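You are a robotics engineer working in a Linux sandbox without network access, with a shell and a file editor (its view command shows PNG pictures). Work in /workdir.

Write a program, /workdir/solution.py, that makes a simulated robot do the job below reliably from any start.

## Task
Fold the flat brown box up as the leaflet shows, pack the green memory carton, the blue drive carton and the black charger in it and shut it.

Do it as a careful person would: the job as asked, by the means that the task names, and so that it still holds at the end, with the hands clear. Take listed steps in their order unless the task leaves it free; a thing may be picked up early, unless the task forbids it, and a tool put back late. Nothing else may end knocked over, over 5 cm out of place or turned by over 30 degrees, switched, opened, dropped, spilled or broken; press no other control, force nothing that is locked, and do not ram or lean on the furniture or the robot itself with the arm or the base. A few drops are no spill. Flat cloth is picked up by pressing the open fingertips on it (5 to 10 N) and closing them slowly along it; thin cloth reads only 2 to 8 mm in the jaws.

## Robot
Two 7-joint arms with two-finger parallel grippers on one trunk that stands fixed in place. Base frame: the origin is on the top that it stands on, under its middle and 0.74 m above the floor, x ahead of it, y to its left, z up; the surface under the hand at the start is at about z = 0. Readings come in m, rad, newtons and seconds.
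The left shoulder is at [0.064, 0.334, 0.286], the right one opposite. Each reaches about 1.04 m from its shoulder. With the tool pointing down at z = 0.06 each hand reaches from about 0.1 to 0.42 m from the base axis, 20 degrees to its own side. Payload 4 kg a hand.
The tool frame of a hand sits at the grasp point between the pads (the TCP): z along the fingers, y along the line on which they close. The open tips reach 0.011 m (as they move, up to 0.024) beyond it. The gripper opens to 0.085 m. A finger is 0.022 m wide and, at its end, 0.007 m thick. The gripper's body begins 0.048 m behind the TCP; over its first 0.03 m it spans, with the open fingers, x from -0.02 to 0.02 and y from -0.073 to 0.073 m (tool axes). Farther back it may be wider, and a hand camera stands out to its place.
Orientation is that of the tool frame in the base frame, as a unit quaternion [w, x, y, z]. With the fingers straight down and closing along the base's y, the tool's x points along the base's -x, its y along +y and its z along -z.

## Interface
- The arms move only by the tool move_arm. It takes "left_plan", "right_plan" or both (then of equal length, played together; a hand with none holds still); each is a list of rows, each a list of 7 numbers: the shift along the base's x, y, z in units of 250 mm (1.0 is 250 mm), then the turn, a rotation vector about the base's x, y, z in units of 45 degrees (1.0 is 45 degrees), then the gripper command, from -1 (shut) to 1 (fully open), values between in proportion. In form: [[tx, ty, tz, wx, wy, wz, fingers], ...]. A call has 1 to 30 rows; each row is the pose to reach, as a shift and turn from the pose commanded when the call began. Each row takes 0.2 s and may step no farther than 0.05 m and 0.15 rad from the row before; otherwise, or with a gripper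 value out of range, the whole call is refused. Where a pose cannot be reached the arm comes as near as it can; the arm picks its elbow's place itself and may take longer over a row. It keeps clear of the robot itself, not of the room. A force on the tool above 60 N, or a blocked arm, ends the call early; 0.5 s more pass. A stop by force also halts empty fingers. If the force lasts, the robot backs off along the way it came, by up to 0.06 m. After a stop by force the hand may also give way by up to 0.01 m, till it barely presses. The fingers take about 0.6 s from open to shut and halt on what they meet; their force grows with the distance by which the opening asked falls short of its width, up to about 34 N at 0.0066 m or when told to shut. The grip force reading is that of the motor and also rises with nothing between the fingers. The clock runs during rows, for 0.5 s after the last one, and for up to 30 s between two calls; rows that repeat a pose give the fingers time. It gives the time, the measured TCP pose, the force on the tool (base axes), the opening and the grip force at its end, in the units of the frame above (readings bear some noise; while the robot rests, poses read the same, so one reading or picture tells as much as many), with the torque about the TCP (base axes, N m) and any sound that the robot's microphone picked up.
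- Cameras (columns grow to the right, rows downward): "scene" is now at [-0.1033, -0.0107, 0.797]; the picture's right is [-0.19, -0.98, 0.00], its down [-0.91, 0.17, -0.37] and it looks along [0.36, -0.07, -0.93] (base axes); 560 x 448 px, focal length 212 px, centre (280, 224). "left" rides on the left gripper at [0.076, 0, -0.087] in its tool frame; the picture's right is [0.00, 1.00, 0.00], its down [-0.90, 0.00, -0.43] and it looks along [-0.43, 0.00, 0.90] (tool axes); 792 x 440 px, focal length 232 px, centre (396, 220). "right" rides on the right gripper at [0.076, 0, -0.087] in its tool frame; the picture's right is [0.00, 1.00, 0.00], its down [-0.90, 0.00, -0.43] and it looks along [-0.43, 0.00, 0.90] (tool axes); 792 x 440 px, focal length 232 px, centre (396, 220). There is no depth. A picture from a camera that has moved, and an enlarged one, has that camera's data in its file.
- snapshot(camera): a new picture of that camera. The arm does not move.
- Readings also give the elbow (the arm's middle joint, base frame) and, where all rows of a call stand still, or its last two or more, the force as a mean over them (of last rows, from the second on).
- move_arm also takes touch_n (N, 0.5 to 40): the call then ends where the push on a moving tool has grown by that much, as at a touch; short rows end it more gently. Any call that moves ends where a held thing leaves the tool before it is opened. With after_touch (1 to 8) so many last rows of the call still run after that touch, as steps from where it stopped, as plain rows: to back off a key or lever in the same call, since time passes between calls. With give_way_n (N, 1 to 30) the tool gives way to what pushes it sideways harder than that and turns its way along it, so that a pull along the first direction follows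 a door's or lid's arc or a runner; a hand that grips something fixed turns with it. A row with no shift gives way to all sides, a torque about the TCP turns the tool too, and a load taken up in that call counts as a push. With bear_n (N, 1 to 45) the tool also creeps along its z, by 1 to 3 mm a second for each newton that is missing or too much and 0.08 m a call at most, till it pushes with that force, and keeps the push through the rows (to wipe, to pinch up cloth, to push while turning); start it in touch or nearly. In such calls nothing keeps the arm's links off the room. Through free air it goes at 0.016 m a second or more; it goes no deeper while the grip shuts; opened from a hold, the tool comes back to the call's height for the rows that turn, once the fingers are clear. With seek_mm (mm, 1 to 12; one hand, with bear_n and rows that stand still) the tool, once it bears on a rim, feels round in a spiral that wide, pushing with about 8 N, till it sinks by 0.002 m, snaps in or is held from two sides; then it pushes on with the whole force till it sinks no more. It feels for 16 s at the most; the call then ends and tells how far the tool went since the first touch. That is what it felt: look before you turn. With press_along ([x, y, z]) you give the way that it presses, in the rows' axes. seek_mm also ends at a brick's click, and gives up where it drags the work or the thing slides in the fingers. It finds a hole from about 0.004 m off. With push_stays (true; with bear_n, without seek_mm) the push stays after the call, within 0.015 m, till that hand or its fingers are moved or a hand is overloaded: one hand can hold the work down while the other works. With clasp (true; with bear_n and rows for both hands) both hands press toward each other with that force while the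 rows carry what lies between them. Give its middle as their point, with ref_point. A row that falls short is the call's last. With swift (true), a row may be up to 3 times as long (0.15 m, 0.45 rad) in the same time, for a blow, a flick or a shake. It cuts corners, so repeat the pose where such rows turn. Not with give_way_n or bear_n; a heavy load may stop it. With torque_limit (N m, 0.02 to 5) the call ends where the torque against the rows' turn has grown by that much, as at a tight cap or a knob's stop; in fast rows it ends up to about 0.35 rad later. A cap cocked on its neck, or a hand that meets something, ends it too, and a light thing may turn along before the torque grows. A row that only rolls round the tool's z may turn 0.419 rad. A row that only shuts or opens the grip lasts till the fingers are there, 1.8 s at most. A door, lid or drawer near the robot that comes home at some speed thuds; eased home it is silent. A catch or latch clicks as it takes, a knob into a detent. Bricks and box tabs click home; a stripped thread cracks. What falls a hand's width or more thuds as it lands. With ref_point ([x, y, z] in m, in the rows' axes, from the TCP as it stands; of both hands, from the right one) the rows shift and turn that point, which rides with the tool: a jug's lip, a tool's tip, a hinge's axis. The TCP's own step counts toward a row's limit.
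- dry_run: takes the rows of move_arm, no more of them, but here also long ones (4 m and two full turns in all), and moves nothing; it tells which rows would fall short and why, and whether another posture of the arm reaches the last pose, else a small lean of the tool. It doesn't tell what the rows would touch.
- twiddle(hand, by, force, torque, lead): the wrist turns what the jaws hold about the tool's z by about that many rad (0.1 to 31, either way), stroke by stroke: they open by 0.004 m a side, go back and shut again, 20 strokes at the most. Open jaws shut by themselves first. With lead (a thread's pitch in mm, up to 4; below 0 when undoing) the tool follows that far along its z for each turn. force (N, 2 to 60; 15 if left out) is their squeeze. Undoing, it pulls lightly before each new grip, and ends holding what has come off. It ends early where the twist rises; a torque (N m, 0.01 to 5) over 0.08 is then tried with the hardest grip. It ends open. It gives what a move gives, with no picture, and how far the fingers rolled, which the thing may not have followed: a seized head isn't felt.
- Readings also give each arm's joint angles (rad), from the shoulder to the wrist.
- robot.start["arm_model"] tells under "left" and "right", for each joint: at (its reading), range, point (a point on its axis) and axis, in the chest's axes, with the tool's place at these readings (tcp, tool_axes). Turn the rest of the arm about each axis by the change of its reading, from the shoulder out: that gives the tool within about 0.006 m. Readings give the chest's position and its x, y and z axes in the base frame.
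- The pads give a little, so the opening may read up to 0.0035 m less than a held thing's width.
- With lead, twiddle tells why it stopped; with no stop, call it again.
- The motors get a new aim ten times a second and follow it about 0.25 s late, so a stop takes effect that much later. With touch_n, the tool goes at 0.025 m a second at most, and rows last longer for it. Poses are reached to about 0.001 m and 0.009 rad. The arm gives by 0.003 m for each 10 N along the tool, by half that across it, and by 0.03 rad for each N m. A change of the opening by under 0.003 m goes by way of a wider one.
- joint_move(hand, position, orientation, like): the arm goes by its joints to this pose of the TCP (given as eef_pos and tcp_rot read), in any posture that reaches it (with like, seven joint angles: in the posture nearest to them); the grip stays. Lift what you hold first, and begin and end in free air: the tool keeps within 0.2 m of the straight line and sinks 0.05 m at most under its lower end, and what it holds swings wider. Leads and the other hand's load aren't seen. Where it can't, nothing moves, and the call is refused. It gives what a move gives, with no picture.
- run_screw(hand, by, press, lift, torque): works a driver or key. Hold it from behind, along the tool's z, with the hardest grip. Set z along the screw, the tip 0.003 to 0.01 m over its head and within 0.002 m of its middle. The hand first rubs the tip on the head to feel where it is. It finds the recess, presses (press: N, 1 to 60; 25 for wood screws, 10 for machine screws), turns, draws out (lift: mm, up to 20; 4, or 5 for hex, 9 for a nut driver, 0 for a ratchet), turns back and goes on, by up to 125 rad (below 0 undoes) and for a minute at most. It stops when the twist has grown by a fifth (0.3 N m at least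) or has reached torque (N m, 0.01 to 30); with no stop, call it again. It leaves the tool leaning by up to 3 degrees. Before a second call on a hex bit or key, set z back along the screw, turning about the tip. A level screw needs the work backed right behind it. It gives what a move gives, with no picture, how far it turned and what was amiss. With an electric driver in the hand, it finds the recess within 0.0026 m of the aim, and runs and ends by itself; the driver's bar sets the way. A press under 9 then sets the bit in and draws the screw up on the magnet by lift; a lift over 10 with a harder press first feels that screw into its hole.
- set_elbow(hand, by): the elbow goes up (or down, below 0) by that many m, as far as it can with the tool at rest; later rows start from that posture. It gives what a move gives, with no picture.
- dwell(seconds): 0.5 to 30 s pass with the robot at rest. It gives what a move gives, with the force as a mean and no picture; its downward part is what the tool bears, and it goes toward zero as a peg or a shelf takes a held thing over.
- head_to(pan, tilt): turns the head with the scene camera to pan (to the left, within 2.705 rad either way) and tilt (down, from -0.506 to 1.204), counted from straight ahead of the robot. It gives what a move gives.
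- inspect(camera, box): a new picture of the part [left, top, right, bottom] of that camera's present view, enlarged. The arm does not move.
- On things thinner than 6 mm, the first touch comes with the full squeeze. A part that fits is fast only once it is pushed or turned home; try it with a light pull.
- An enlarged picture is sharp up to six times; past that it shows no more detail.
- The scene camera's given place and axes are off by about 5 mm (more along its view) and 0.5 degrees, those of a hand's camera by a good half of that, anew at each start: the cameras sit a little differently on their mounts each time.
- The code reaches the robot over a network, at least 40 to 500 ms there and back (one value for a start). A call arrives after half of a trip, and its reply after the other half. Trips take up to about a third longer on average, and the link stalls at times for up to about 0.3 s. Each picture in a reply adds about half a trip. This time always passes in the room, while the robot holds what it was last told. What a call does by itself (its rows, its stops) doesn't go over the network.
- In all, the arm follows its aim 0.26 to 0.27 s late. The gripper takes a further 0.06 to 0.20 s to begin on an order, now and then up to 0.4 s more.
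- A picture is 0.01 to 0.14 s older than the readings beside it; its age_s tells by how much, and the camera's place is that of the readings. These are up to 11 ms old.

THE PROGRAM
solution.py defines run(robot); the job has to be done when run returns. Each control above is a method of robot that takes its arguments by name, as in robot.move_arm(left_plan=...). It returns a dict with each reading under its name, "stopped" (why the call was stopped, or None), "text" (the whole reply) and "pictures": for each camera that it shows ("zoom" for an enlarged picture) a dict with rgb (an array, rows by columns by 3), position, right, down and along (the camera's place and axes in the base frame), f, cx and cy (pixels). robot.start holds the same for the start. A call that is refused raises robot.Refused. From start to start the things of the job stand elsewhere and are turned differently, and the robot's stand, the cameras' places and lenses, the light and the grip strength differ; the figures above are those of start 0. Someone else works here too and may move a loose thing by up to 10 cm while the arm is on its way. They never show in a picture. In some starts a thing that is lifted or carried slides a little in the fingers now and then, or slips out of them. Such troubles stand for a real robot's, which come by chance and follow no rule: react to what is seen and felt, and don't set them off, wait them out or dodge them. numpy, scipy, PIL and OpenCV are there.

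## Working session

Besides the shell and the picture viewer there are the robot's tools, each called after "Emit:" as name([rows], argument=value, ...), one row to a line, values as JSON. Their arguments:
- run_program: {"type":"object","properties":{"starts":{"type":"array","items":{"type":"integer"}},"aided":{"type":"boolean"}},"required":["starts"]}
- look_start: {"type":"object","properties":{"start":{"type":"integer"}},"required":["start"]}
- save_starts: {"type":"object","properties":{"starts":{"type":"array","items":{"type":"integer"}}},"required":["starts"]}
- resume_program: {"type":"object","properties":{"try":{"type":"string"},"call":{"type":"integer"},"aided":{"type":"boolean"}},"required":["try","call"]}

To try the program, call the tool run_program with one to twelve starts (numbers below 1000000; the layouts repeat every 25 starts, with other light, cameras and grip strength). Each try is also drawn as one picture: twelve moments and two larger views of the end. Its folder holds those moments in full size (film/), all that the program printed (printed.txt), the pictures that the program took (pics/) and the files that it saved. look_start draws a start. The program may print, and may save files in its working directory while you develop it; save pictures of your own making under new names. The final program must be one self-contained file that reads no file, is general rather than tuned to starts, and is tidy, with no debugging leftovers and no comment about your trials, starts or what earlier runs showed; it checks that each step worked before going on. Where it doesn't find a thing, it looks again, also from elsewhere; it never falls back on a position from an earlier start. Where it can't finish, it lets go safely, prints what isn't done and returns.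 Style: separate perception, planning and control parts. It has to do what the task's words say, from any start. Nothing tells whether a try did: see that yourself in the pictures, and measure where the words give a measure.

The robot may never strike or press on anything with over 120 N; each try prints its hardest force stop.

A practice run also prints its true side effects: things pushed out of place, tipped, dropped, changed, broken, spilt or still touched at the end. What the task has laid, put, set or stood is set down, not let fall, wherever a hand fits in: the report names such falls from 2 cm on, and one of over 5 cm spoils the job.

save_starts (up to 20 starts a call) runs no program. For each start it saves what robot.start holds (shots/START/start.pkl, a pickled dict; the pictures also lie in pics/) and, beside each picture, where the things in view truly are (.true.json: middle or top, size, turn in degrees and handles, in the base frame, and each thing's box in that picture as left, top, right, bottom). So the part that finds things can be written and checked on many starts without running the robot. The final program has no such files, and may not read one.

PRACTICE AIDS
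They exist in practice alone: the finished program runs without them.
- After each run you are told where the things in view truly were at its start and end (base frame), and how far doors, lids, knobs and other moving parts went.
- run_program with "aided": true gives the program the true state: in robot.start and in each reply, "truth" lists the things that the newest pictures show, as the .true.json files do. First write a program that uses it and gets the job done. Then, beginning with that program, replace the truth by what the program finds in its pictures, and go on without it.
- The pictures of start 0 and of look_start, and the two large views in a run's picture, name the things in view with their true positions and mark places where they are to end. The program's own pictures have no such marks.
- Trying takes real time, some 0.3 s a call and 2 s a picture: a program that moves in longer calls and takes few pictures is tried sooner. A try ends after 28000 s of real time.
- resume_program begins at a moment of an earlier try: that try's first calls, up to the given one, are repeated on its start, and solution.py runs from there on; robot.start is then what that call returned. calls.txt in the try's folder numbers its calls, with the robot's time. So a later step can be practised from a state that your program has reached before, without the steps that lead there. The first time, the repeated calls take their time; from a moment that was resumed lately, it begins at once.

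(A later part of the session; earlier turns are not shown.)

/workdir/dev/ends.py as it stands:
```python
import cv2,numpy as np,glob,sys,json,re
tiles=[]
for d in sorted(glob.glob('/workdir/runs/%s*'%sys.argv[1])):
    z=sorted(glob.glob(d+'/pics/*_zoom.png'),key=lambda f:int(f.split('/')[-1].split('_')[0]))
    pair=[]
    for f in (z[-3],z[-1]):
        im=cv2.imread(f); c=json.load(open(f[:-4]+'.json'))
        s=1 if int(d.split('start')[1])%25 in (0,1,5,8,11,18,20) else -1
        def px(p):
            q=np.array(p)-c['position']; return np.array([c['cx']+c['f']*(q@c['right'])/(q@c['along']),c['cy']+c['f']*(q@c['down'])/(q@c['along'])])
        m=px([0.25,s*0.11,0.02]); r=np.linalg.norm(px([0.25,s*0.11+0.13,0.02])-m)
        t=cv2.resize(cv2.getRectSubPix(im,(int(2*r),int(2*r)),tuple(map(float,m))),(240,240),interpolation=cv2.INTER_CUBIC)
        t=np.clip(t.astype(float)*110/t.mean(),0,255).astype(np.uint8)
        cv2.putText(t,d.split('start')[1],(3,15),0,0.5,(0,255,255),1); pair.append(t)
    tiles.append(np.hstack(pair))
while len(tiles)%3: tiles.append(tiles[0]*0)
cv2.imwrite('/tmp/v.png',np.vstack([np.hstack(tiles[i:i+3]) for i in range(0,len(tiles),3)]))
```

Emit:
run_program(starts=[520,501,545,526,508,511,522,509,515,519,510,505])

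```text
start 520: the program ran to its end; ended at 843 s after 428 calls; force stops 0; side effects: none; picture: runs/080_start520/film.png
truly, at the start (base frame, m): flat brown box middle [0.142, 0.035, 0.002], turned -89.0 degrees; green memory carton middle [0.276, 0.434, 0.009], turned 126.0 degrees; flat brown box inside top [0.144, 0.035, 0.003], turned -89.0 degrees; blue drive carton middle [0.285, 0.317, 0.009], turned 18.0 degrees; black charger middle [0.027, -0.154, 0.012], turned -66.0 degrees; leaflet middle [0.533, 0.099, 0.133], turned -92.0 degrees; duct tape middle [0.53, 0.51, 0.024], turned -90.0 degrees; flat brown box lid flap middle [0.395, 0.039, 0.002], turned to 0.0 degrees (shut 90.0, open 0.0); flat brown box lid middle [0.316, 0.038, 0.002], turned to -0.0 degrees (shut 90.0, open 0.0); flat brown box left lid wing middle [0.317, 0.151, 0.002], turned to 0.0 degrees (shut 90.0, open 0.0); screwdriver stand middle [0.23, 0.64, 0.023], turned -90.0 degrees; flat brown box right lid wing middle [0.32, -0.076, 0.002], turned to 0.0 degrees (shut 90.0, open 0.0); flat brown box back wall middle [0.232, 0.036, 0.002], turned to -0.0 degrees (shut 90.0, open 0.0); flat brown box left back ear middle [0.229, 0.16, 0.002], turned to 0.0 degrees (shut 90.0, open 0.0); flat brown box right back ear middle [0.233, -0.088, 0.002], turned to 0.0 degrees (shut 90.0, open 0.0); leaflet middle [0.499, 0.93, 0.133], turned -90.0 degrees
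truly, at the end (base frame, m): flat brown box inside top [0.25, 0.122, 0.003], turned 179.0 degrees; flat brown box wall top middle [0.252, 0.188, 0.047], turned to 90.0 degrees (shut 90.0, open 0.0); flat brown box front wall middle [0.252, 0.191, 0.024], turned to 89.3 degrees (shut 90.0, open 0.0); flat brown box lid flap middle [0.251, 0.179, 0.028], turned to 86.5 degrees (shut 90.0, open 0.0); flat brown box inner wall middle [0.252, 0.184, 0.024], turned to 89.1 degrees (shut 90.0, open 0.0); flat brown box left lid wing middle [0.346, 0.118, 0.029], turned to 93.6 degrees (shut 90.0, open 0.0); flat brown box left side middle [0.352, 0.122, 0.024], turned to 90.1 degrees (shut 90.0, open 0.0); hole punch lever middle [0.52, -0.392, 0.058], turned to -0.0 degrees (shut 0.0, open 16.0); flat brown box lid middle [0.25, 0.117, 0.046], turned to 93.0 degrees (shut 90.0, open 0.0); leaflet middle [0.533, 0.099, 0.133], turned -92.0 degrees; rubber stamp middle [0.56, -0.25, 0.039], turned -110.0 degrees; hole punch middle [0.53, -0.39, 0.019], turned -82.0 degrees; flat brown box back wall middle [0.249, 0.056, 0.024], turned to 87.2 degrees (shut 90.0, open 0.0); flat brown box right lid wing middle [0.154, 0.121, 0.029], turned to 91.2 degrees (shut 90.0, open 0.0); flat brown box right side middle [0.149, 0.126, 0.024], turned to 89.5 degrees (shut 90.0, open 0.0); duct tape middle [0.53, 0.51, 0.024], turned -90.0 degrees
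truly, parts that move: flat brown box lid flap turns from 90 (shut) to 0 (open) degrees: 0 at the start, 0 to 117.1 on the way, 86.5 at the end; flat brown box lid turns from 90 (shut) to 0 (open) degrees: -0 at the start, -0.2 to 93 on the way, 93 at the end; flat brown box left lid wing turns from 90 (shut) to 0 (open) degrees: 0 at the start, -0.1 to 159 on the way, 93.6 at the end; flat brown box right lid wing turns from 90 (shut) to 0 (open) degrees: 0 at the start, -0.1 to 154.7 on the way, 91.2 at the end; flat brown box back wall turns from 90 (shut) to 0 (open) degrees: -0 at the start, -0.4 to 90.6 on the way, 87.2 at the end; flat brown box left back ear turns from 90 (shut) to 0 (open) degrees: 0 at the start, -7.1 to 152.6 on the way, 89.4 at the end; flat brown box right back ear turns from 90 (shut) to 0 (open) degrees: 0 at the start, -2.4 to 152.9 on the way, 89.3 at the end; hole punch lever turns from 0 (shut) to 16 (open) degrees: -0 at the start, -0 to -0 on the way, -0 at the end
The box is folded, packed and shut.

start 501: the program ran to its end; ended at 885 s after 421 calls; force stops 0; side effects: none; picture: runs/080_start501/film.png
truly, at the start (base frame, m): flat brown box middle [0.088, 0.159, 0.002], turned -88.0 degrees; flat brown box inside top [0.089, 0.159, 0.003], turned -88.0 degrees; blue drive carton middle [0.221, 0.392, 0.009], turned -35.0 degrees; black charger middle [0.221, -0.043, 0.012], turned -50.0 degrees; leaflet middle [0.527, 0.172, 0.133], turned -89.0 degrees; duct tape middle [0.53, 0.61, 0.024], turned -90.0 degrees; small screwdriver middle [0.231, 0.739, 0.076], turned -90.0 degrees; flat brown box lid flap middle [0.34, 0.169, 0.002], turned to 0.0 degrees (shut 90.0, open 0.0); screwdriver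 stand middle [0.23, 0.74, 0.023], turned -90.0 degrees; flat brown box right lid wing middle [0.268, 0.052, 0.002], turned to 0.0 degrees (shut 90.0, open 0.0); flat brown box lid middle [0.261, 0.166, 0.002], turned to -0.0 degrees (shut 90.0, open 0.0); rubber stamp middle [0.56, -0.15, 0.039], turned -110.0 degrees; flat brown box right back ear middle [0.181, 0.039, 0.002], turned to 0.0 degrees (shut 90.0, open 0.0); flat brown box left lid wing middle [0.259, 0.28, 0.002], turned to 0.0 degrees (shut 90.0, open 0.0); flat brown box back wall middle [0.177, 0.163, 0.002], turned to -0.0 degrees (shut 90.0, open 0.0)
truly, at the end (base frame, m): flat brown box inside top [0.254, 0.119, 0.003], turned 179.0 degrees; flat brown box wall top middle [0.254, 0.184, 0.047], turned to 89.1 degrees (shut 90.0, open 0.0); hole punch lever middle [0.52, -0.292, 0.058], turned to -0.0 degrees (shut 0.0, open 16.0); leaflet middle [0.527, 0.172, 0.133], turned -89.0 degrees; flat brown box front wall middle [0.254, 0.188, 0.024], turned to 89.3 degrees (shut 90.0, open 0.0); flat brown box inner wall middle [0.254, 0.181, 0.025], turned to 90.0 degrees (shut 90.0, open 0.0); flat brown box lid flap middle [0.254, 0.176, 0.026], turned to 85.6 degrees (shut 90.0, open 0.0); flat brown box left lid wing middle [0.35, 0.115, 0.028], turned to 92.5 degrees (shut 90.0, open 0.0); flat brown box left side middle [0.355, 0.119, 0.024], turned to 90.3 degrees (shut 90.0, open 0.0); flat brown box lid middle [0.253, 0.114, 0.045], turned to 94.0 degrees (shut 90.0, open 0.0); hole punch middle [0.53, -0.29, 0.019], turned -82.0 degrees; rubber stamp middle [0.56, -0.15, 0.039], turned -110.0 degrees; flat brown box back wall middle [0.253, 0.053, 0.024], turned to 87.3 degrees (shut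 90.0, open 0.0); flat brown box right lid wing middle [0.158, 0.117, 0.028], turned to 94.2 degrees (shut 90.0, open 0.0); flat brown box right side middle [0.152, 0.122, 0.024], turned to 89.6 degrees (shut 90.0, open 0.0); duct tape middle [0.53, 0.61, 0.024], turned -90.0 degrees
truly, parts that move: flat brown box lid flap turns from 90 (shut) to 0 (open) degrees: 0 at the start, 0 to 117.9 on the way, 85.6 at the end; flat brown box right lid wing turns from 90 (shut) to 0 (open) degrees: 0 at the start, 0 to 159.5 on the way, 94.2 at the end; flat brown box lid turns from 90 (shut) to 0 (open) degrees: -0 at the start, -0.3 to 94 on the way, 94 at the end; flat brown box right back ear turns from 90 (shut) to 0 (open) degrees: 0 at the start, -2.1 to 152 on the way, 89.4 at the end; flat brown box left lid wing turns from 90 (shut) to 0 (open) degrees: 0 at the start, 0 to 156.9 on the way, 92.5 at the end; flat brown box back wall turns from 90 (shut) to 0 (open) degrees: -0 at the start, -0.2 to 90.6 on the way, 87.3 at the end; hole punch lever turns from 0 (shut) to 16 (open) degrees: -0 at the start, -0 to -0 on the way, -0 at the end; flat brown box left back ear turns from 90 (shut) to 0 (open) degrees: 0 at the start, -0.8 to 150.4 on the way, 89.4 at the end
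The box is folded, packed and shut.

start 545: the program ran to its end; ended at 1066 s after 442 calls; force stops 0; side effects: none; picture: runs/080_start545/film.png
truly, at the start (base frame, m): flat brown box middle [0.142, 0.035, 0.002], turned -89.0 degrees; green memory carton middle [0.276, 0.434, 0.009], turned 126.0 degrees; flat brown box inside top [0.144, 0.035, 0.003], turned -89.0 degrees; blue drive carton middle [0.285, 0.317, 0.009], turned 18.0 degrees; black charger middle [0.027, -0.154, 0.012], turned -66.0 degrees; leaflet middle [0.533, 0.099, 0.133], turned -92.0 degrees; flat brown box lid flap middle [0.395, 0.039, 0.002], turned to 0.0 degrees (shut 90.0, open 0.0); flat brown box lid middle [0.316, 0.038, 0.002], turned to -0.0 degrees (shut 90.0, open 0.0); flat brown box left lid wing middle [0.317, 0.151, 0.002], turned to 0.0 degrees (shut 90.0, open 0.0); flat brown box back wall middle [0.232, 0.036, 0.002], turned to -0.0 degrees (shut 90.0, open 0.0); flat brown box right lid wing middle [0.32, -0.076, 0.002], turned to 0.0 degrees (shut 90.0, open 0.0); small screwdriver middle [0.231, 0.639, 0.076], turned -90.0 degrees; flat brown box left back ear middle [0.229, 0.16, 0.002], turned to 0.0 degrees (shut 90.0, open 0.0); duct tape middle [0.53, 0.51, 0.024], turned -90.0 degrees; flat brown box right back ear middle [0.233, -0.088, 0.002], turned to 0.0 degrees (shut 90.0, open 0.0); flat brown box left side middle [0.14, 0.159, 0.002], turned to 0.0 degrees (shut 90.0, open 0.0)
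truly, at the end (base frame, m): flat brown box middle [0.251, 0.125, 0.002], turned 179.0 degrees; flat brown box inside top [0.251, 0.123, 0.003], turned 179.0 degrees; flat brown box wall top middle [0.252, 0.189, 0.047], turned to 89.5 degrees (shut 90.0, open 0.0); flat brown box front wall middle [0.252, 0.192, 0.024], turned to 89.3 degrees (shut 90.0, open 0.0); flat brown box inner wall middle [0.252, 0.185, 0.025], turned to 89.6 degrees (shut 90.0, open 0.0); flat brown box lid flap middle [0.252, 0.18, 0.026], turned to 85.9 degrees (shut 90.0, open 0.0); flat brown box left lid wing middle [0.348, 0.119, 0.029], turned to 91.9 degrees (shut 90.0, open 0.0); flat brown box left side middle [0.353, 0.124, 0.024], turned to 89.9 degrees (shut 90.0, open 0.0); flat brown box lid middle [0.251, 0.118, 0.046], turned to 93.6 degrees (shut 90.0, open 0.0); hole punch lever middle [0.52, -0.392, 0.058], turned to -0.0 degrees (shut 0.0, open 16.0); leaflet middle [0.533, 0.099, 0.133], turned -92.0 degrees; rubber stamp middle [0.56, -0.25, 0.039], turned -110.0 degrees; hole punch middle [0.53, -0.39, 0.019], turned -82.0 degrees; flat brown box back wall middle [0.25, 0.057, 0.024], turned to 87.2 degrees (shut 90.0, open 0.0); flat brown box right lid wing middle [0.155, 0.122, 0.029], turned to 92.3 degrees (shut 90.0, open 0.0); flat brown box right side middle [0.15, 0.126, 0.024], turned to 89.5 degrees (shut 90.0, open 0.0)
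truly, parts that move: flat brown box lid flap turns from 90 (shut) to 0 (open) degrees: 0 at the start, 0 to 116.4 on the way, 85.9 at the end; flat brown box lid turns from 90 (shut) to 0 (open) degrees: -0 at the start, -0.3 to 93.6 on the way, 93.6 at the end; flat brown box left lid wing turns from 90 (shut) to 0 (open) degrees: 0 at the start, -0.1 to 155.7 on the way, 91.9 at the end; flat brown box back wall turns from 90 (shut) to 0 (open) degrees: -0 at the start, -0.5 to 90.6 on the way, 87.2 at the end; flat brown box right lid wing turns from 90 (shut) to 0 (open) degrees: 0 at the start, -0.1 to 156.2 on the way, 92.3 at the end; flat brown box left back ear turns from 90 (shut) to 0 (open) degrees: 0 at the start, -2.1 to 151 on the way, 89.4 at the end; flat brown box right back ear turns from 90 (shut) to 0 (open) degrees: 0 at the start, 0 to 151.7 on the way, 89.4 at the end; flat brown box left side turns from 90 (shut) to 0 (open) degrees: 0 at the start, 0 to 135.4 on the way, 89.9 at the end
pack the green memory carton: a move was stopped: stopped in row 18 (left hand): the held thing left the tool; the commanded pose is now the measured one
The box is folded, packed and shut.

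start 526: the program ran to its end; ended at 964 s after 416 calls; force stops 0; side effects: none; picture: runs/080_start526/film.png
truly, at the start (base frame, m): flat brown box middle [0.088, 0.159, 0.002], turned -88.0 degrees; green memory carton middle [0.188, 0.557, 0.009], turned 48.0 degrees; flat brown box inside top [0.089, 0.159, 0.003], turned -88.0 degrees; blue drive carton middle [0.221, 0.392, 0.009], turned -35.0 degrees; black charger middle [0.221, -0.043, 0.012], turned -50.0 degrees; duct tape middle [0.53, 0.61, 0.024], turned -90.0 degrees; small screwdriver middle [0.231, 0.739, 0.076], turned -90.0 degrees; leaflet middle [0.527, 0.172, 0.133], turned -89.0 degrees; flat brown box right lid wing middle [0.268, 0.052, 0.002], turned to 0.0 degrees (shut 90.0, open 0.0); flat brown box lid flap middle [0.34, 0.169, 0.002], turned to 0.0 degrees (shut 90.0, open 0.0); screwdriver stand middle [0.23, 0.74, 0.023], turned -90.0 degrees; flat brown box lid middle [0.261, 0.166, 0.002], turned to -0.0 degrees (shut 90.0, open 0.0); flat brown box right back ear middle [0.181, 0.039, 0.002], turned to 0.0 degrees (shut 90.0, open 0.0); rubber stamp middle [0.56, -0.15, 0.039], turned -110.0 degrees; flat brown box back wall middle [0.177, 0.163, 0.002], turned to -0.0 degrees (shut 90.0, open 0.0); flat brown box left lid wing middle [0.259, 0.28, 0.002], turned to 0.0 degrees (shut 90.0, open 0.0)
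truly, at the end (base frame, m): flat brown box middle [0.253, 0.122, 0.002], turned 180.0 degrees; flat brown box inside top [0.253, 0.12, 0.003], turned 180.0 degrees; flat brown box wall top middle [0.254, 0.185, 0.047], turned to 89.8 degrees (shut 90.0, open 0.0); hole punch lever middle [0.52, -0.292, 0.058], turned to -0.0 degrees (shut 0.0, open 16.0); leaflet middle [0.527, 0.172, 0.133], turned -89.0 degrees; flat brown box front wall middle [0.254, 0.189, 0.024], turned to 89.3 degrees (shut 90.0, open 0.0); flat brown box lid flap middle [0.254, 0.177, 0.028], turned to 86.5 degrees (shut 90.0, open 0.0); flat brown box inner wall middle [0.254, 0.181, 0.024], turned to 89.3 degrees (shut 90.0, open 0.0); flat brown box left lid wing middle [0.35, 0.117, 0.03], turned to 92.7 degrees (shut 90.0, open 0.0); flat brown box left side middle [0.355, 0.121, 0.024], turned to 89.9 degrees (shut 90.0, open 0.0); flat brown box lid middle [0.253, 0.115, 0.046], turned to 93.0 degrees (shut 90.0, open 0.0); hole punch middle [0.53, -0.29, 0.019], turned -82.0 degrees; flat brown box left back ear middle [0.329, 0.058, 0.024], turned to 89.4 degrees (shut 90.0, open 0.0); rubber stamp middle [0.56, -0.15, 0.039], turned -110.0 degrees; flat brown box back wall middle [0.253, 0.054, 0.024], turned to 87.2 degrees (shut 90.0, open 0.0); flat brown box right lid wing middle [0.158, 0.118, 0.03], turned to 94.0 degrees (shut 90.0, open 0.0)
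truly, parts that move: flat brown box right lid wing turns from 90 (shut) to 0 (open) degrees: 0 at the start, 0 to 159 on the way, 94 at the end; flat brown box lid flap turns from 90 (shut) to 0 (open) degrees: 0 at the start, 0 to 116.2 on the way, 86.5 at the end; flat brown box lid turns from 90 (shut) to 0 (open) degrees: -0 at the start, -0.3 to 93 on the way, 93 at the end; flat brown box right back ear turns from 90 (shut) to 0 (open) degrees: 0 at the start, -4.9 to 153.2 on the way, 89.3 at the end; flat brown box back wall turns from 90 (shut) to 0 (open) degrees: -0 at the start, -0.3 to 90.6 on the way, 87.2 at the end; flat brown box left lid wing turns from 90 (shut) to 0 (open) degrees: 0 at the start, 0 to 157.2 on the way, 92.7 at the end; hole punch lever turns from 0 (shut) to 16 (open) degrees: -0 at the start, -0 to -0 on the way, -0 at the end; flat brown box left back ear turns from 90 (shut) to 0 (open) degrees: 0 at the start, -1.8 to 150.6 on the way, 89.4 at the end
The box is folded, packed and shut.

start 508: the program ran to its end; ended at 933 s after 467 calls; force stops 0; side effects: none; picture: runs/080_start508/film.png
truly, at the start (base frame, m): flat brown box middle [0.146, -0.141, 0.002], turned -87.0 degrees; green memory carton middle [0.13, 0.224, 0.009], turned -96.0 degrees; flat brown box inside top [0.148, -0.141, 0.003], turned -87.0 degrees; blue drive carton middle [0.181, 0.129, 0.009], turned 79.0 degrees; black charger middle [0.203, -0.407, 0.012], turned 162.0 degrees; flat brown box left lid wing middle [0.317, -0.019, 0.002], turned to 0.0 degrees (shut 90.0, open 0.0); leaflet middle [0.529, -0.175, 0.133], turned -91.0 degrees; flat brown box lid flap middle [0.399, -0.129, 0.002], turned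 to 0.0 degrees (shut 90.0, open 0.0); hole punch lever middle [0.52, -0.592, 0.058], turned to -0.0 degrees (shut 0.0, open 16.0); flat brown box lid middle [0.319, -0.133, 0.002], turned to -0.0 degrees (shut 90.0, open 0.0); flat brown box left back ear middle [0.229, -0.013, 0.002], turned to 0.0 degrees (shut 90.0, open 0.0); rubber stamp middle [0.56, -0.45, 0.039], turned -110.0 degrees; flat brown box back wall middle [0.236, -0.137, 0.002], turned to -0.0 degrees (shut 90.0, open 0.0); hole punch middle [0.53, -0.59, 0.019], turned -82.0 degrees; flat brown box left side middle [0.141, -0.017, 0.002], turned to 0.0 degrees (shut 90.0, open 0.0); flat brown box right lid wing middle [0.327, -0.246, 0.002], turned to 0.0 degrees (shut 90.0, open 0.0)
truly, at the end (base frame, m): flat brown box inside top [0.25, 0.12, 0.003], turned 180.0 degrees; flat brown box wall top middle [0.25, 0.185, 0.047], turned to 90.4 degrees (shut 90.0, open 0.0); leaflet middle [0.529, -0.175, 0.133], turned -91.0 degrees; flat brown box front wall middle [0.25, 0.188, 0.024], turned to 89.3 degrees (shut 90.0, open 0.0); flat brown box inner wall middle [0.25, 0.181, 0.024], turned to 88.7 degrees (shut 90.0, open 0.0); flat brown box lid flap middle [0.25, 0.177, 0.026], turned to 85.7 degrees (shut 90.0, open 0.0); flat brown box left lid wing middle [0.346, 0.116, 0.029], turned to 93.8 degrees (shut 90.0, open 0.0); flat brown box left side middle [0.351, 0.121, 0.024], turned to 90.2 degrees (shut 90.0, open 0.0); small screwdriver middle [0.231, 0.439, 0.076], turned -90.0 degrees; flat brown box lid middle [0.25, 0.114, 0.045], turned to 93.8 degrees (shut 90.0, open 0.0); duct tape middle [0.53, 0.31, 0.024], turned -90.0 degrees; screwdriver stand middle [0.23, 0.44,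 0.023], turned -90.0 degrees; flat brown box back wall middle [0.25, 0.054, 0.024], turned to 87.3 degrees (shut 90.0, open 0.0); flat brown box right lid wing middle [0.153, 0.117, 0.028], turned to 90.8 degrees (shut 90.0, open 0.0); flat brown box right side middle [0.148, 0.122, 0.024], turned to 89.5 degrees (shut 90.0, open 0.0); rubber stamp middle [0.56, -0.45, 0.039], turned -110.0 degrees
truly, parts that move: flat brown box left lid wing turns from 90 (shut) to 0 (open) degrees: 0 at the start, -0.1 to 159.2 on the way, 93.8 at the end; flat brown box lid flap turns from 90 (shut) to 0 (open) degrees: 0 at the start, 0 to 113.9 on the way, 85.7 at the end; hole punch lever turns from 0 (shut) to 16 (open) degrees: -0 at the start, -0 to -0 on the way, -0 at the end; flat brown box lid turns from 90 (shut) to 0 (open) degrees: -0 at the start, -0.1 to 93.8 on the way, 93.8 at the end; flat brown box left back ear turns from 90 (shut) to 0 (open) degrees: 0 at the start, -7.2 to 150.8 on the way, 89.4 at the end; flat brown box back wall turns from 90 (shut) to 0 (open) degrees: -0 at the start, -0.2 to 90.6 on the way, 87.3 at the end; flat brown box left side turns from 90 (shut) to 0 (open) degrees: 0 at the start, 0 to 137.9 on the way, 90.2 at the end; flat brown box right lid wing turns from 90 (shut) to 0 (open) degrees: 0 at the start, -0.1 to 154.4 on the way, 90.8 at the end
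clear the bench: a move was stopped: stopped in row 7 (right hand): the held thing left the tool; the commanded pose is now the measured one
The box is folded, packed and shut.

start 511: the program ran to its end; ended at 841 s after 438 calls; force stops 0; side effects: none; picture: runs/080_start511/film.png
truly, at the start (base frame, m): flat brown box middle [0.129, -0.001, 0.002], turned -89.0 degrees; green memory carton middle [0.195, 0.257, 0.009], turned 5.0 degrees; flat brown box inside top [0.13, -0.001, 0.003], turned -89.0 degrees; blue drive carton middle [0.322, 0.243, 0.009], turned 108.0 degrees; black charger middle [0.229, -0.298, 0.012], turned -104.0 degrees; leaflet middle [0.531, -0.038, 0.133], turned -89.0 degrees; flat brown box lid flap middle [0.382, 0.001, 0.002], turned to 0.0 degrees (shut 90.0, open 0.0); duct tape middle [0.53, 0.41, 0.024], turned -90.0 degrees; flat brown box lid middle [0.302, 0.0, 0.002], turned to -0.0 degrees (shut 90.0, open 0.0); flat brown box right lid wing middle [0.306, -0.114, 0.002], turned to 0.0 degrees (shut 90.0, open 0.0); flat brown box back wall middle [0.218, -0.001, 0.002], turned to -0.0 degrees (shut 90.0, open 0.0); flat brown box left lid wing middle [0.304, 0.114, 0.002], turned to 0.0 degrees (shut 90.0, open 0.0); flat brown box right back ear middle [0.219, -0.125, 0.002], turned to 0.0 degrees (shut 90.0, open 0.0); flat brown box left back ear middle [0.216, 0.123, 0.002], turned to 0.0 degrees (shut 90.0, open 0.0); small screwdriver middle [0.231, 0.539, 0.076], turned -90.0 degrees; flat brown box right side middle [0.13, -0.126, 0.002], turned to 0.0 degrees (shut 90.0, open 0.0)
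truly, at the end (base frame, m): flat brown box inside top [0.255, 0.12, 0.003], turned 179.0 degrees; flat brown box wall top middle [0.256, 0.185, 0.047], turned to 87.5 degrees (shut 90.0, open 0.0); flat brown box front wall middle [0.256, 0.189, 0.024], turned to 89.3 degrees (shut 90.0, open 0.0); flat brown box inner wall middle [0.256, 0.182, 0.025], turned to 91.5 degrees (shut 90.0, open 0.0); flat brown box lid flap middle [0.256, 0.177, 0.022], turned to 84.5 degrees (shut 90.0, open 0.0); flat brown box left side middle [0.356, 0.12, 0.024], turned to 89.8 degrees (shut 90.0, open 0.0); flat brown box left lid wing middle [0.352, 0.115, 0.026], turned to 89.9 degrees (shut 90.0, open 0.0); flat brown box lid middle [0.255, 0.115, 0.043], turned to 95.2 degrees (shut 90.0, open 0.0); rubber stamp middle [0.56, -0.35, 0.039], turned -110.0 degrees; duct tape middle [0.53, 0.41, 0.024], turned -90.0 degrees; flat brown box back wall middle [0.254, 0.054, 0.024], turned to 87.8 degrees (shut 90.0, open 0.0); leaflet middle [0.531, -0.038, 0.133], turned -89.0 degrees; hole punch lever middle [0.52, -0.492, 0.058], turned to -0.0 degrees (shut 0.0, open 16.0); flat brown box right lid wing middle [0.159, 0.119, 0.026], turned to 93.7 degrees (shut 90.0, open 0.0); flat brown box right side middle [0.153, 0.124, 0.024], turned to 89.7 degrees (shut 90.0, open 0.0); small screwdriver middle [0.231, 0.539, 0.076], turned -90.0 degrees
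truly, parts that move: flat brown box lid flap turns from 90 (shut) to 0 (open) degrees: 0 at the start, 0 to 112.2 on the way, 84.5 at the end; flat brown box lid turns from 90 (shut) to 0 (open) degrees: -0 at the start, -0.2 to 95.2 on the way, 95.2 at the end; flat brown box right lid wing turns from 90 (shut) to 0 (open) degrees: 0 at the start, 0 to 160.1 on the way, 93.7 at the end; flat brown box back wall turns from 90 (shut) to 0 (open) degrees: -0 at the start, -0.2 to 90.6 on the way, 87.8 at the end; flat brown box left lid wing turns from 90 (shut) to 0 (open) degrees: 0 at the start, 0 to 153.1 on the way, 89.9 at the end; flat brown box right back ear turns from 90 (shut) to 0 (open) degrees: 0 at the start, -1.3 to 152.7 on the way, 89.4 at the end; flat brown box left back ear turns from 90 (shut) to 0 (open) degrees: 0 at the start, -5.5 to 155.2 on the way, 89.5 at the end; flat brown box right side turns from 90 (shut) to 0 (open) degrees: 0 at the start, 0 to 134.7 on the way, 89.7 at the end
The box is folded, packed and shut.

start 522: the program ran to its end; ended at 881 s after 426 calls; force stops 0; side effects: none; picture: runs/080_start522/film.png
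truly, at the start (base frame, m): flat brown box middle [0.211, 0.015, 0.002], turned 73.0 degrees; green memory carton middle [0.271, -0.278, 0.009], turned 142.0 degrees; flat brown box inside top [0.21, 0.016, 0.003], turned 73.0 degrees; blue drive carton middle [0.16, -0.238, 0.009], turned -175.0 degrees; black charger middle [0.145, 0.209, 0.012], turned 90.0 degrees; flat brown box right front ear middle [0.335, 0.107, 0.002], turned to 0.0 degrees (shut 90.0, open 0.0); flat brown box inner wall middle [0.346, -0.025, 0.002], turned to -0.0 degrees (shut 90.0, open 0.0); flat brown box wall top middle [0.321, -0.018, 0.002], turned to -0.0 degrees (shut 90.0, open 0.0); flat brown box front wall middle [0.297, -0.011, 0.002], turned to -0.0 degrees (shut 90.0, open 0.0); flat brown box right side middle [0.247, 0.134, 0.002], turned to 0.0 degrees (shut 90.0, open 0.0); flat brown box right back ear middle [0.162, 0.16, 0.002], turned to 0.0 degrees (shut 90.0, open 0.0); flat brown box left front ear middle [0.263, -0.13, 0.002], turned to -0.0 degrees (shut 90.0, open 0.0); small screwdriver middle [0.12, -0.589, 0.076], turned 90.0 degrees; flat brown box back wall middle [0.126, 0.041, 0.002], turned to -0.0 degrees (shut 90.0, open 0.0)
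truly, at the end (base frame, m): flat brown box inside top [0.254, -0.12, 0.003], turned 1.0 degrees; flat brown box wall top middle [0.255, -0.185, 0.047], turned to 88.9 degrees (shut 90.0, open 0.0); flat brown box front wall middle [0.255, -0.189, 0.024], turned to 89.3 degrees (shut 90.0, open 0.0); flat brown box inner wall middle [0.255, -0.181, 0.025], turned to 90.2 degrees (shut 90.0, open 0.0); flat brown box lid flap middle [0.255, -0.177, 0.022], turned to 84.1 degrees (shut 90.0, open 0.0); flat brown box right side middle [0.356, -0.121, 0.024], turned to 90.3 degrees (shut 90.0, open 0.0); flat brown box right lid wing middle [0.352, -0.116, 0.026], turned to 88.3 degrees (shut 90.0, open 0.0); flat brown box lid middle [0.254, -0.115, 0.043], turned to 95.5 degrees (shut 90.0, open 0.0); flat brown box back wall middle [0.254, -0.054, 0.024], turned to 87.5 degrees (shut 90.0, open 0.0); flat brown box left lid wing middle [0.158, -0.118, 0.026], turned to 92.8 degrees (shut 90.0, open 0.0); flat brown box left side middle [0.153, -0.123, 0.024], turned to 89.7 degrees (shut 90.0, open 0.0); screw rack middle [0.24, -0.605, 0.007], turned 90.0 degrees; small screwdriver middle [0.12, -0.589, 0.076], turned 90.0 degrees; screwdriver stand middle [0.12, -0.59, 0.023], turned 90.0 degrees
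truly, parts that move: flat brown box right front ear turns from 90 (shut) to 0 (open) degrees: 0 at the start, -6.1 to 146.9 on the way, 89.6 at the end; flat brown box inner wall turns from 90 (shut) to 0 (open) degrees: -0 at the start, -5.8 to 109.1 on the way, 90.2 at the end; flat brown box wall top turns from 90 (shut) to 0 (open) degrees: -0 at the start, -0 to 98.7 on the way, 88.9 at the end; flat brown box front wall turns from 90 (shut) to 0 (open) degrees: -0 at the start, -0 to 92.1 on the way, 89.3 at the end; flat brown box right side turns from 90 (shut) to 0 (open) degrees: 0 at the start, 0 to 137.4 on the way, 90.3 at the end; flat brown box right back ear turns from 90 (shut) to 0 (open) degrees: 0 at the start, -6.1 to 150.1 on the way, 89.4 at the end; flat brown box left front ear turns from 90 (shut) to 0 (open) degrees: -0 at the start, -1.5 to 146.2 on the way, 89.6 at the end; flat brown box back wall turns from 90 (shut) to 0 (open) degrees: -0 at the start, -0.2 to 90.6 on the way, 87.5 at the end
The box is folded, packed and shut.

start 509: the program ran to its end; ended at 805 s after 408 calls; force stops 0; side effects: none; picture: runs/080_start509/film.png
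truly, at the start (base frame, m): flat brown box middle [0.218, 0.041, 0.002], turned 63.0 degrees; green memory carton middle [0.198, -0.202, 0.009], turned 48.0 degrees; flat brown box inside top [0.217, 0.042, 0.003], turned 63.0 degrees; blue drive carton middle [0.079, -0.191, 0.009], turned -17.0 degrees; black charger middle [0.229, 0.443, 0.012], turned -45.0 degrees; flat brown box inner wall middle [0.343, -0.024, 0.002], turned to -0.0 degrees (shut 90.0, open 0.0); flat brown box wall top middle [0.32, -0.012, 0.002], turned to -0.0 degrees (shut 90.0, open 0.0); flat brown box front wall middle [0.298, 0.0, 0.002], turned to -0.0 degrees (shut 90.0, open 0.0); flat brown box left front ear middle [0.243, -0.112, 0.002], turned to -0.0 degrees (shut 90.0, open 0.0); flat brown box right front ear middle [0.357, 0.109, 0.002], turned to -0.0 degrees (shut 90.0, open 0.0); flat brown box left side middle [0.161, -0.069, 0.002], turned to 0.0 degrees (shut 90.0, open 0.0); flat brown box right side middle [0.275, 0.151, 0.002], turned to 0.0 degrees (shut 90.0, open 0.0); flat brown box back wall middle [0.139, 0.082, 0.002], turned to -0.0 degrees (shut 90.0, open 0.0); flat brown box left back ear middle [0.082, -0.028, 0.002], turned to 0.0 degrees (shut 90.0, open 0.0); flat brown box right back ear middle [0.197, 0.192, 0.002], turned to 0.0 degrees (shut 90.0, open 0.0)
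truly, at the end (base frame, m): flat brown box inside top [0.252, -0.118, 0.003], turned 1.0 degrees; flat brown box wall top middle [0.253, -0.183, 0.046], turned to 91.8 degrees (shut 90.0, open 0.0); flat brown box front wall middle [0.253, -0.186, 0.024], turned to 89.4 degrees (shut 90.0, open 0.0); flat brown box inner wall middle [0.253, -0.179, 0.024], turned to 87.3 degrees (shut 90.0, open 0.0); flat brown box lid flap middle [0.253, -0.174, 0.025], turned to 85.3 degrees (shut 90.0, open 0.0); flat brown box right side middle [0.353, -0.117, 0.024], turned to 90.0 degrees (shut 90.0, open 0.0); flat brown box right lid wing middle [0.348, -0.113, 0.028], turned to 91.9 degrees (shut 90.0, open 0.0); flat brown box lid middle [0.251, -0.112, 0.045], turned to 94.3 degrees (shut 90.0, open 0.0); flat brown box back wall middle [0.25, -0.052, 0.024], turned to 87.3 degrees (shut 90.0, open 0.0); flat brown box left lid wing middle [0.156, -0.116, 0.028], turned to 94.8 degrees (shut 90.0, open 0.0); flat brown box left side middle [0.15, -0.121, 0.024], turned to 89.6 degrees (shut 90.0, open 0.0); screw rack middle [0.19, -0.455, 0.007], turned 90.0 degrees; screwdriver stand middle [0.07, -0.44, 0.023], turned 90.0 degrees
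truly, parts that move: flat brown box inner wall turns from 90 (shut) to 0 (open) degrees: -0 at the start, -5.8 to 106.3 on the way, 87.3 at the end; flat brown box wall top turns from 90 (shut) to 0 (open) degrees: -0 at the start, -0 to 98.8 on the way, 91.8 at the end; flat brown box front wall turns from 90 (shut) to 0 (open) degrees: -0 at the start, -0.1 to 91.1 on the way, 89.4 at the end; flat brown box left front ear turns from 90 (shut) to 0 (open) degrees: -0 at the start, -3.1 to 149.1 on the way, 89.6 at the end; flat brown box right front ear turns from 90 (shut) to 0 (open) degrees: -0 at the start, -2.6 to 146 on the way, 89.6 at the end; flat brown box left side turns from 90 (shut) to 0 (open) degrees: 0 at the start, 0 to 135.9 on the way, 89.6 at the end; flat brown box right side turns from 90 (shut) to 0 (open) degrees: 0 at the start, 0 to 135.7 on the way, 90 at the end; flat brown box back wall turns from 90 (shut) to 0 (open) degrees: -0 at the start, -0.4 to 90.6 on the way, 87.3 at the end
clear the bench: a move was stopped: stopped in row 8 (left hand): the held thing left the tool; the commanded pose is now the measured one
The box is folded, packed and shut.

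start 515: the program ran to its end; ended at 844 s after 426 calls; force stops 0; side effects: none; picture: runs/080_start515/film.png
truly, at the start (base frame, m): flat brown box middle [0.277, -0.064, 0.002], turned 74.0 degrees; green memory carton middle [0.294, -0.274, 0.009], turned 73.0 degrees; flat brown box inside top [0.276, -0.064, 0.003], turned 74.0 degrees; blue drive carton middle [0.194, -0.353, 0.009], turned 105.0 degrees; black charger middle [0.104, 0.192, 0.012], turned -105.0 degrees; bracket screw middle [0.24, -0.557, 0.014], turned 90.0 degrees; bracket screw middle [0.24, -0.589, 0.014], turned 90.0 degrees; flat brown box inner wall middle [0.413, -0.103, 0.002], turned to -0.0 degrees (shut 90.0, open 0.0); flat brown box right front ear middle [0.399, 0.03, 0.002], turned to -0.0 degrees (shut 90.0, open 0.0); flat brown box wall top middle [0.388, -0.096, 0.002], turned to -0.0 degrees (shut 90.0, open 0.0); bracket screw middle [0.24, -0.621, 0.014], turned 90.0 degrees; screw rack middle [0.24, -0.605, 0.007], turned 90.0 degrees; flat brown box front wall middle [0.363, -0.089, 0.002], turned to -0.0 degrees (shut 90.0, open 0.0); small screwdriver middle [0.12, -0.589, 0.076], turned 90.0 degrees; bracket screw middle [0.24, -0.653, 0.014], turned 90.0 degrees; flat brown box right side middle [0.311, 0.055, 0.002], turned to 0.0 degrees (shut 90.0, open 0.0)
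truly, at the end (base frame, m): flat brown box middle [0.25, -0.123, 0.002], turned 0.0 degrees; flat brown box inside top [0.25, -0.122, 0.003], turned 0.0 degrees; flat brown box wall top middle [0.25, -0.187, 0.047], turned to 90.2 degrees (shut 90.0, open 0.0); flat brown box front wall middle [0.25, -0.19, 0.024], turned to 89.3 degrees (shut 90.0, open 0.0); flat brown box inner wall middle [0.25, -0.183, 0.024], turned to 88.9 degrees (shut 90.0, open 0.0); flat brown box lid flap middle [0.25, -0.179, 0.022], turned to 85.8 degrees (shut 90.0, open 0.0); flat brown box right side middle [0.352, -0.123, 0.024], turned to 90.1 degrees (shut 90.0, open 0.0); flat brown box right lid wing middle [0.347, -0.119, 0.026], turned to 90.7 degrees (shut 90.0, open 0.0); flat brown box lid middle [0.25, -0.117, 0.043], turned to 94.1 degrees (shut 90.0, open 0.0); flat brown box back wall middle [0.25, -0.056, 0.024], turned to 88.9 degrees (shut 90.0, open 0.0); flat brown box left lid wing middle [0.154, -0.12, 0.026], turned to 93.9 degrees (shut 90.0, open 0.0); flat brown box left side middle [0.149, -0.124, 0.024], turned to 89.6 degrees (shut 90.0, open 0.0); screw rack middle [0.24, -0.605, 0.007], turned 90.0 degrees; small screwdriver middle [0.12, -0.589, 0.076], turned 90.0 degrees; screwdriver stand middle [0.12, -0.59, 0.023], turned 90.0 degrees
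truly, parts that move: flat brown box inner wall turns from 90 (shut) to 0 (open) degrees: -0 at the start, -5.8 to 106.9 on the way, 88.9 at the end; flat brown box right front ear turns from 90 (shut) to 0 (open) degrees: -0 at the start, -2.4 to 149.7 on the way, 89.6 at the end; flat brown box wall top turns from 90 (shut) to 0 (open) degrees: -0 at the start, -0 to 99 on the way, 90.2 at the end; flat brown box front wall turns from 90 (shut) to 0 (open) degrees: -0 at the start, -0.1 to 90.9 on the way, 89.3 at the end; flat brown box right side turns from 90 (shut) to 0 (open) degrees: 0 at the start, 0 to 135.6 on the way, 90.1 at the end; flat brown box left front ear turns from 90 (shut) to 0 (open) degrees: -0 at the start, -4.3 to 144.3 on the way, 89.6 at the end; flat brown box left side turns from 90 (shut) to 0 (open) degrees: 0 at the start, 0 to 136.5 on the way, 89.6 at the end; flat brown box left back ear turns from 90 (shut) to 0 (open) degrees: 0 at the start, -4.3 to 148.9 on the way, 89.5 at the end
The box is folded, packed and shut.

start 519: the program ran to its end; ended at 989 s after 458 calls; force stops 0; side effects: none; picture: runs/080_start519/film.png
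truly, at the start (base frame, m): flat brown box middle [0.146, 0.041, 0.002], turned 89.0 degrees; green memory carton middle [0.097, -0.185, 0.009], turned 50.0 degrees; flat brown box inside top [0.145, 0.041, 0.003], turned 89.0 degrees; blue drive carton middle [0.257, -0.29, 0.009], turned 169.0 degrees; black charger middle [0.191, 0.255, 0.012], turned -80.0 degrees; flat brown box inner wall middle [0.287, 0.039, 0.002], turned to 0.0 degrees (shut 90.0, open 0.0); flat brown box wall top middle [0.261, 0.039, 0.002], turned to -0.0 degrees (shut 90.0, open 0.0); flat brown box right front ear middle [0.24, 0.164, 0.002], turned to -0.0 degrees (shut 90.0, open 0.0); flat brown box front wall middle [0.236, 0.04, 0.002], turned to -0.0 degrees (shut 90.0, open 0.0); flat brown box left front ear middle [0.236, -0.084, 0.002], turned to -0.0 degrees (shut 90.0, open 0.0); flat brown box right side middle [0.148, 0.165, 0.002], turned to 0.0 degrees (shut 90.0, open 0.0)
truly, at the end (base frame, m): flat brown box middle [0.254, -0.122, 0.002], turned 2.0 degrees; flat brown box inside top [0.254, -0.121, 0.003], turned 2.0 degrees; flat brown box wall top middle [0.256, -0.186, 0.047], turned to 91.0 degrees (shut 90.0, open 0.0); flat brown box front wall middle [0.256, -0.189, 0.024], turned to 89.4 degrees (shut 90.0, open 0.0); flat brown box inner wall middle [0.256, -0.182, 0.024], turned to 88.1 degrees (shut 90.0, open 0.0); flat brown box lid flap middle [0.256, -0.178, 0.026], turned to 85.8 degrees (shut 90.0, open 0.0); flat brown box right lid wing middle [0.351, -0.115, 0.029], turned to 91.6 degrees (shut 90.0, open 0.0); flat brown box right side middle [0.356, -0.119, 0.024], turned to 90.2 degrees (shut 90.0, open 0.0); flat brown box lid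 middle [0.254, -0.115, 0.045], turned to 93.7 degrees (shut 90.0, open 0.0); flat brown box back wall middle [0.252, -0.055, 0.024], turned to 87.2 degrees (shut 90.0, open 0.0); flat brown box left lid wing middle [0.158, -0.121, 0.029], turned to 93.0 degrees (shut 90.0, open 0.0); flat brown box left side middle [0.153, -0.126, 0.024], turned to 89.5 degrees (shut 90.0, open 0.0); screw rack middle [0.19, -0.555, 0.007], turned 90.0 degrees; small screwdriver middle [0.07, -0.539, 0.076], turned 90.0 degrees; screwdriver stand middle [0.07, -0.54, 0.023], turned 90.0 degrees
truly, parts that move: flat brown box inner wall turns from 90 (shut) to 0 (open) degrees: 0 at the start, -6.2 to 106.6 on the way, 88.1 at the end; flat brown box wall top turns from 90 (shut) to 0 (open) degrees: -0 at the start, -0 to 99 on the way, 91 at the end; flat brown box right front ear turns from 90 (shut) to 0 (open) degrees: -0 at the start, -5.6 to 147.9 on the way, 89.6 at the end; flat brown box front wall turns from 90 (shut) to 0 (open) degrees: -0 at the start, -0.1 to 90.9 on the way, 89.4 at the end; flat brown box left front ear turns from 90 (shut) to 0 (open) degrees: -0 at the start, -3.9 to 147.3 on the way, 89.6 at the end; flat brown box right side turns from 90 (shut) to 0 (open) degrees: 0 at the start, 0 to 137.1 on the way, 90.2 at the end; flat brown box left side turns from 90 (shut) to 0 (open) degrees: 0 at the start, 0 to 136.3 on the way, 89.5 at the end; flat brown box right back ear turns from 90 (shut) to 0 (open) degrees: 0 at the start, -5.6 to 151.7 on the way, 89.4 at the end
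fold up the back wall: the back wall stands at -0 degrees
The box is folded, packed and shut.

start 510: the program ran to its end; ended at 940 s after 436 calls; force stops 0; side effects: none; picture: runs/080_start510/film.png
truly, at the start (base frame, m): flat brown box middle [0.187, -0.035, 0.002], turned 119.0 degrees; green memory carton middle [0.322, -0.254, 0.009], turned -123.0 degrees; flat brown box inside top [0.186, -0.036, 0.003], turned 119.0 degrees; blue drive carton middle [0.181, -0.281, 0.009], turned 126.0 degrees; black charger middle [0.18, 0.222, 0.012], turned -168.0 degrees; flat brown box inner wall middle [0.31, 0.032, 0.002], turned to 0.0 degrees (shut 90.0, open 0.0); flat brown box wall top middle [0.288, 0.02, 0.002], turned to -0.0 degrees (shut 90.0, open 0.0); flat brown box front wall middle [0.265, 0.008, 0.002], turned to -0.0 degrees (shut 90.0, open 0.0); flat brown box left front ear middle [0.327, -0.1, 0.002], turned to -0.0 degrees (shut 90.0, open 0.0); flat brown box right front ear middle [0.208, 0.117, 0.002], turned to -0.0 degrees (shut 90.0, open 0.0); flat brown box left side middle [0.247, -0.144, 0.002], turned to 0.0 degrees (shut 90.0, open 0.0); flat brown box left back ear middle [0.169, -0.187, 0.002], turned to 0.0 degrees (shut 90.0, open 0.0); flat brown box right side middle [0.127, 0.073, 0.002], turned to 0.0 degrees (shut 90.0, open 0.0); flat brown box left lid wing middle [0.088, -0.22, 0.002], turned to 0.0 degrees (shut 90.0, open 0.0); flat brown box back wall middle [0.109, -0.078, 0.002], turned to -0.0 degrees (shut 90.0, open 0.0); small screwdriver middle [0.119, -0.589, 0.076], turned 90.0 degrees
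truly, at the end (base frame, m): flat brown box middle [0.257, -0.118, 0.002], turned 1.0 degrees; flat brown box inside top [0.257, -0.116, 0.003], turned 1.0 degrees; flat brown box wall top middle [0.258, -0.181, 0.047], turned to 88.4 degrees (shut 90.0, open 0.0); flat brown box front wall middle [0.258, -0.185, 0.024], turned to 89.3 degrees (shut 90.0, open 0.0); flat brown box lid flap middle [0.258, -0.173, 0.027], turned to 86.2 degrees (shut 90.0, open 0.0); flat brown box inner wall middle [0.258, -0.178, 0.025], turned to 90.7 degrees (shut 90.0, open 0.0); flat brown box right lid wing middle [0.353, -0.112, 0.029], turned to 91.6 degrees (shut 90.0, open 0.0); flat brown box right side middle [0.358, -0.116, 0.024], turned to 90.0 degrees (shut 90.0, open 0.0); flat brown box lid middle [0.257, -0.111, 0.046], turned to 93.3 degrees (shut 90.0, open 0.0); flat brown box back wall middle [0.255, -0.05, 0.024], turned to 87.2 degrees (shut 90.0, open 0.0); flat brown box left lid wing middle [0.161, -0.115, 0.029], turned to 94.0 degrees (shut 90.0, open 0.0); flat brown box left side middle [0.155, -0.12, 0.024], turned to 89.5 degrees (shut 90.0, open 0.0); screw rack middle [0.24, -0.605, 0.007], turned 90.0 degrees; small screwdriver middle [0.119, -0.589, 0.076], turned 90.0 degrees; screwdriver stand middle [0.12, -0.59, 0.023], turned 90.0 degrees
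truly, parts that move: flat brown box inner wall turns from 90 (shut) to 0 (open) degrees: 0 at the start, -5.3 to 109.2 on the way, 90.7 at the end; flat brown box wall top turns from 90 (shut) to 0 (open) degrees: -0 at the start, -0 to 99 on the way, 88.4 at the end; flat brown box front wall turns from 90 (shut) to 0 (open) degrees: -0 at the start, -0.1 to 91.2 on the way, 89.3 at the end; flat brown box left front ear turns from 90 (shut) to 0 (open) degrees: -0 at the start, -4.1 to 150.7 on the way, 89.6 at the end; flat brown box right front ear turns from 90 (shut) to 0 (open) degrees: -0 at the start, -8.1 to 146.3 on the way, 89.6 at the end; flat brown box left side turns from 90 (shut) to 0 (open) degrees: 0 at the start, 0 to 136.4 on the way, 89.5 at the end; flat brown box left back ear turns from 90 (shut) to 0 (open) degrees: 0 at the start, -4 to 153.3 on the way, 89.4 at the end; flat brown box right side turns from 90 (shut) to 0 (open) degrees: 0 at the start, 0 to 138.3 on the way, 90 at the end
clear the bench: the green memory carton does not lie as it did
The box is folded, packed and shut.

start 505: the program ran to its end; ended at 971 s after 455 calls; force stops 0; side effects: none; picture: runs/080_start505/film.png
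truly, at the start (base frame, m): flat brown box middle [0.161, -0.072, 0.002], turned -106.0 degrees; green memory carton middle [0.093, 0.216, 0.009], turned -78.0 degrees; flat brown box inside top [0.163, -0.072, 0.003], turned -106.0 degrees; blue drive carton middle [0.215, 0.265, 0.009], turned 70.0 degrees; black charger middle [0.239, -0.31, 0.012], turned 141.0 degrees; leaflet middle [0.534, 0.045, 0.133], turned -87.0 degrees; rubber stamp middle [0.56, -0.35, 0.039], turned -110.0 degrees; flat brown box lid flap middle [0.404, -0.143, 0.002], turned to 0.0 degrees (shut 90.0, open 0.0); hole punch lever middle [0.52, -0.491, 0.058], turned to -0.0 degrees (shut 0.0, open 16.0); flat brown box right lid wing middle [0.298, -0.23, 0.002], turned to 0.0 degrees (shut 90.0, open 0.0); flat brown box left lid wing middle [0.362, -0.012, 0.002], turned to 0.0 degrees (shut 90.0, open 0.0); flat brown box lid middle [0.327, -0.12, 0.002], turned to -0.0 degrees (shut 90.0, open 0.0); duct tape middle [0.53, 0.41, 0.024], turned -90.0 degrees; hole punch middle [0.53, -0.49, 0.019], turned -82.0 degrees; flat brown box left back ear middle [0.281, 0.022, 0.002], turned to 0.0 degrees (shut 90.0, open 0.0); flat brown box right back ear middle [0.211, -0.216, 0.002], turned to 0.0 degrees (shut 90.0, open 0.0)
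truly, at the end (base frame, m): flat brown box middle [0.251, 0.124, 0.002], turned 179.0 degrees; flat brown box inside top [0.251, 0.122, 0.003], turned 179.0 degrees; flat brown box wall top middle [0.252, 0.187, 0.047], turned to 89.5 degrees (shut 90.0, open 0.0); flat brown box front wall middle [0.252, 0.191, 0.024], turned to 89.3 degrees (shut 90.0, open 0.0); flat brown box inner wall middle [0.252, 0.184, 0.025], turned to 89.6 degrees (shut 90.0, open 0.0); flat brown box left side middle [0.353, 0.123, 0.024], turned to 90.0 degrees (shut 90.0, open 0.0); flat brown box left lid wing middle [0.348, 0.119, 0.026], turned to 91.1 degrees (shut 90.0, open 0.0); flat brown box lid middle [0.251, 0.119, 0.043], turned to 93.3 degrees (shut 90.0, open 0.0); rubber stamp middle [0.56, -0.35, 0.039], turned -110.0 degrees; duct tape middle [0.53, 0.41, 0.024], turned -90.0 degrees; flat brown box back wall middle [0.251, 0.057, 0.024], turned to 89.7 degrees (shut 90.0, open 0.0); leaflet middle [0.534, 0.045, 0.133], turned -87.0 degrees; hole punch lever middle [0.52, -0.491, 0.058], turned to -0.0 degrees (shut 0.0, open 16.0); flat brown box right lid wing middle [0.155, 0.122, 0.026], turned to 93.4 degrees (shut 90.0, open 0.0); flat brown box right side middle [0.15, 0.125, 0.024], turned to 89.5 degrees (shut 90.0, open 0.0); small screwdriver middle [0.231, 0.539, 0.076], turned -90.0 degrees
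truly, parts that move: flat brown box lid flap turns from 90 (shut) to 0 (open) degrees: 0 at the start, 0 to 115.8 on the way, 86.7 at the end; hole punch lever turns from 0 (shut) to 16 (open) degrees: -0 at the start, -0 to -0 on the way, -0 at the end; flat brown box right lid wing turns from 90 (shut) to 0 (open) degrees: 0 at the start, 0 to 158.3 on the way, 93.4 at the end; flat brown box left lid wing turns from 90 (shut) to 0 (open) degrees: 0 at the start, -0.1 to 154.8 on the way, 91.1 at the end; flat brown box lid turns from 90 (shut) to 0 (open) degrees: -0 at the start, -0.3 to 93.3 on the way, 93.3 at the end; flat brown box left back ear turns from 90 (shut) to 0 (open) degrees: 0 at the start, -1.7 to 153.2 on the way, 89.5 at the end; flat brown box right back ear turns from 90 (shut) to 0 (open) degrees: 0 at the start, -6.3 to 150.9 on the way, 89.5 at the end; flat brown box back wall turns from 90 (shut) to 0 (open) degrees: -0 at the start, -0.3 to 90.6 on the way, 89.7 at the end
The box is folded, packed and shut.
```

```bash
cd /workdir; python3 dev/ends.py 080; grep -c joint_move runs/080*/calls.txt | cut -d: -f2 | tr '\n' ' '
```

```text
8 9 11 5 7 5 5 13 6 6 8 8 
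```

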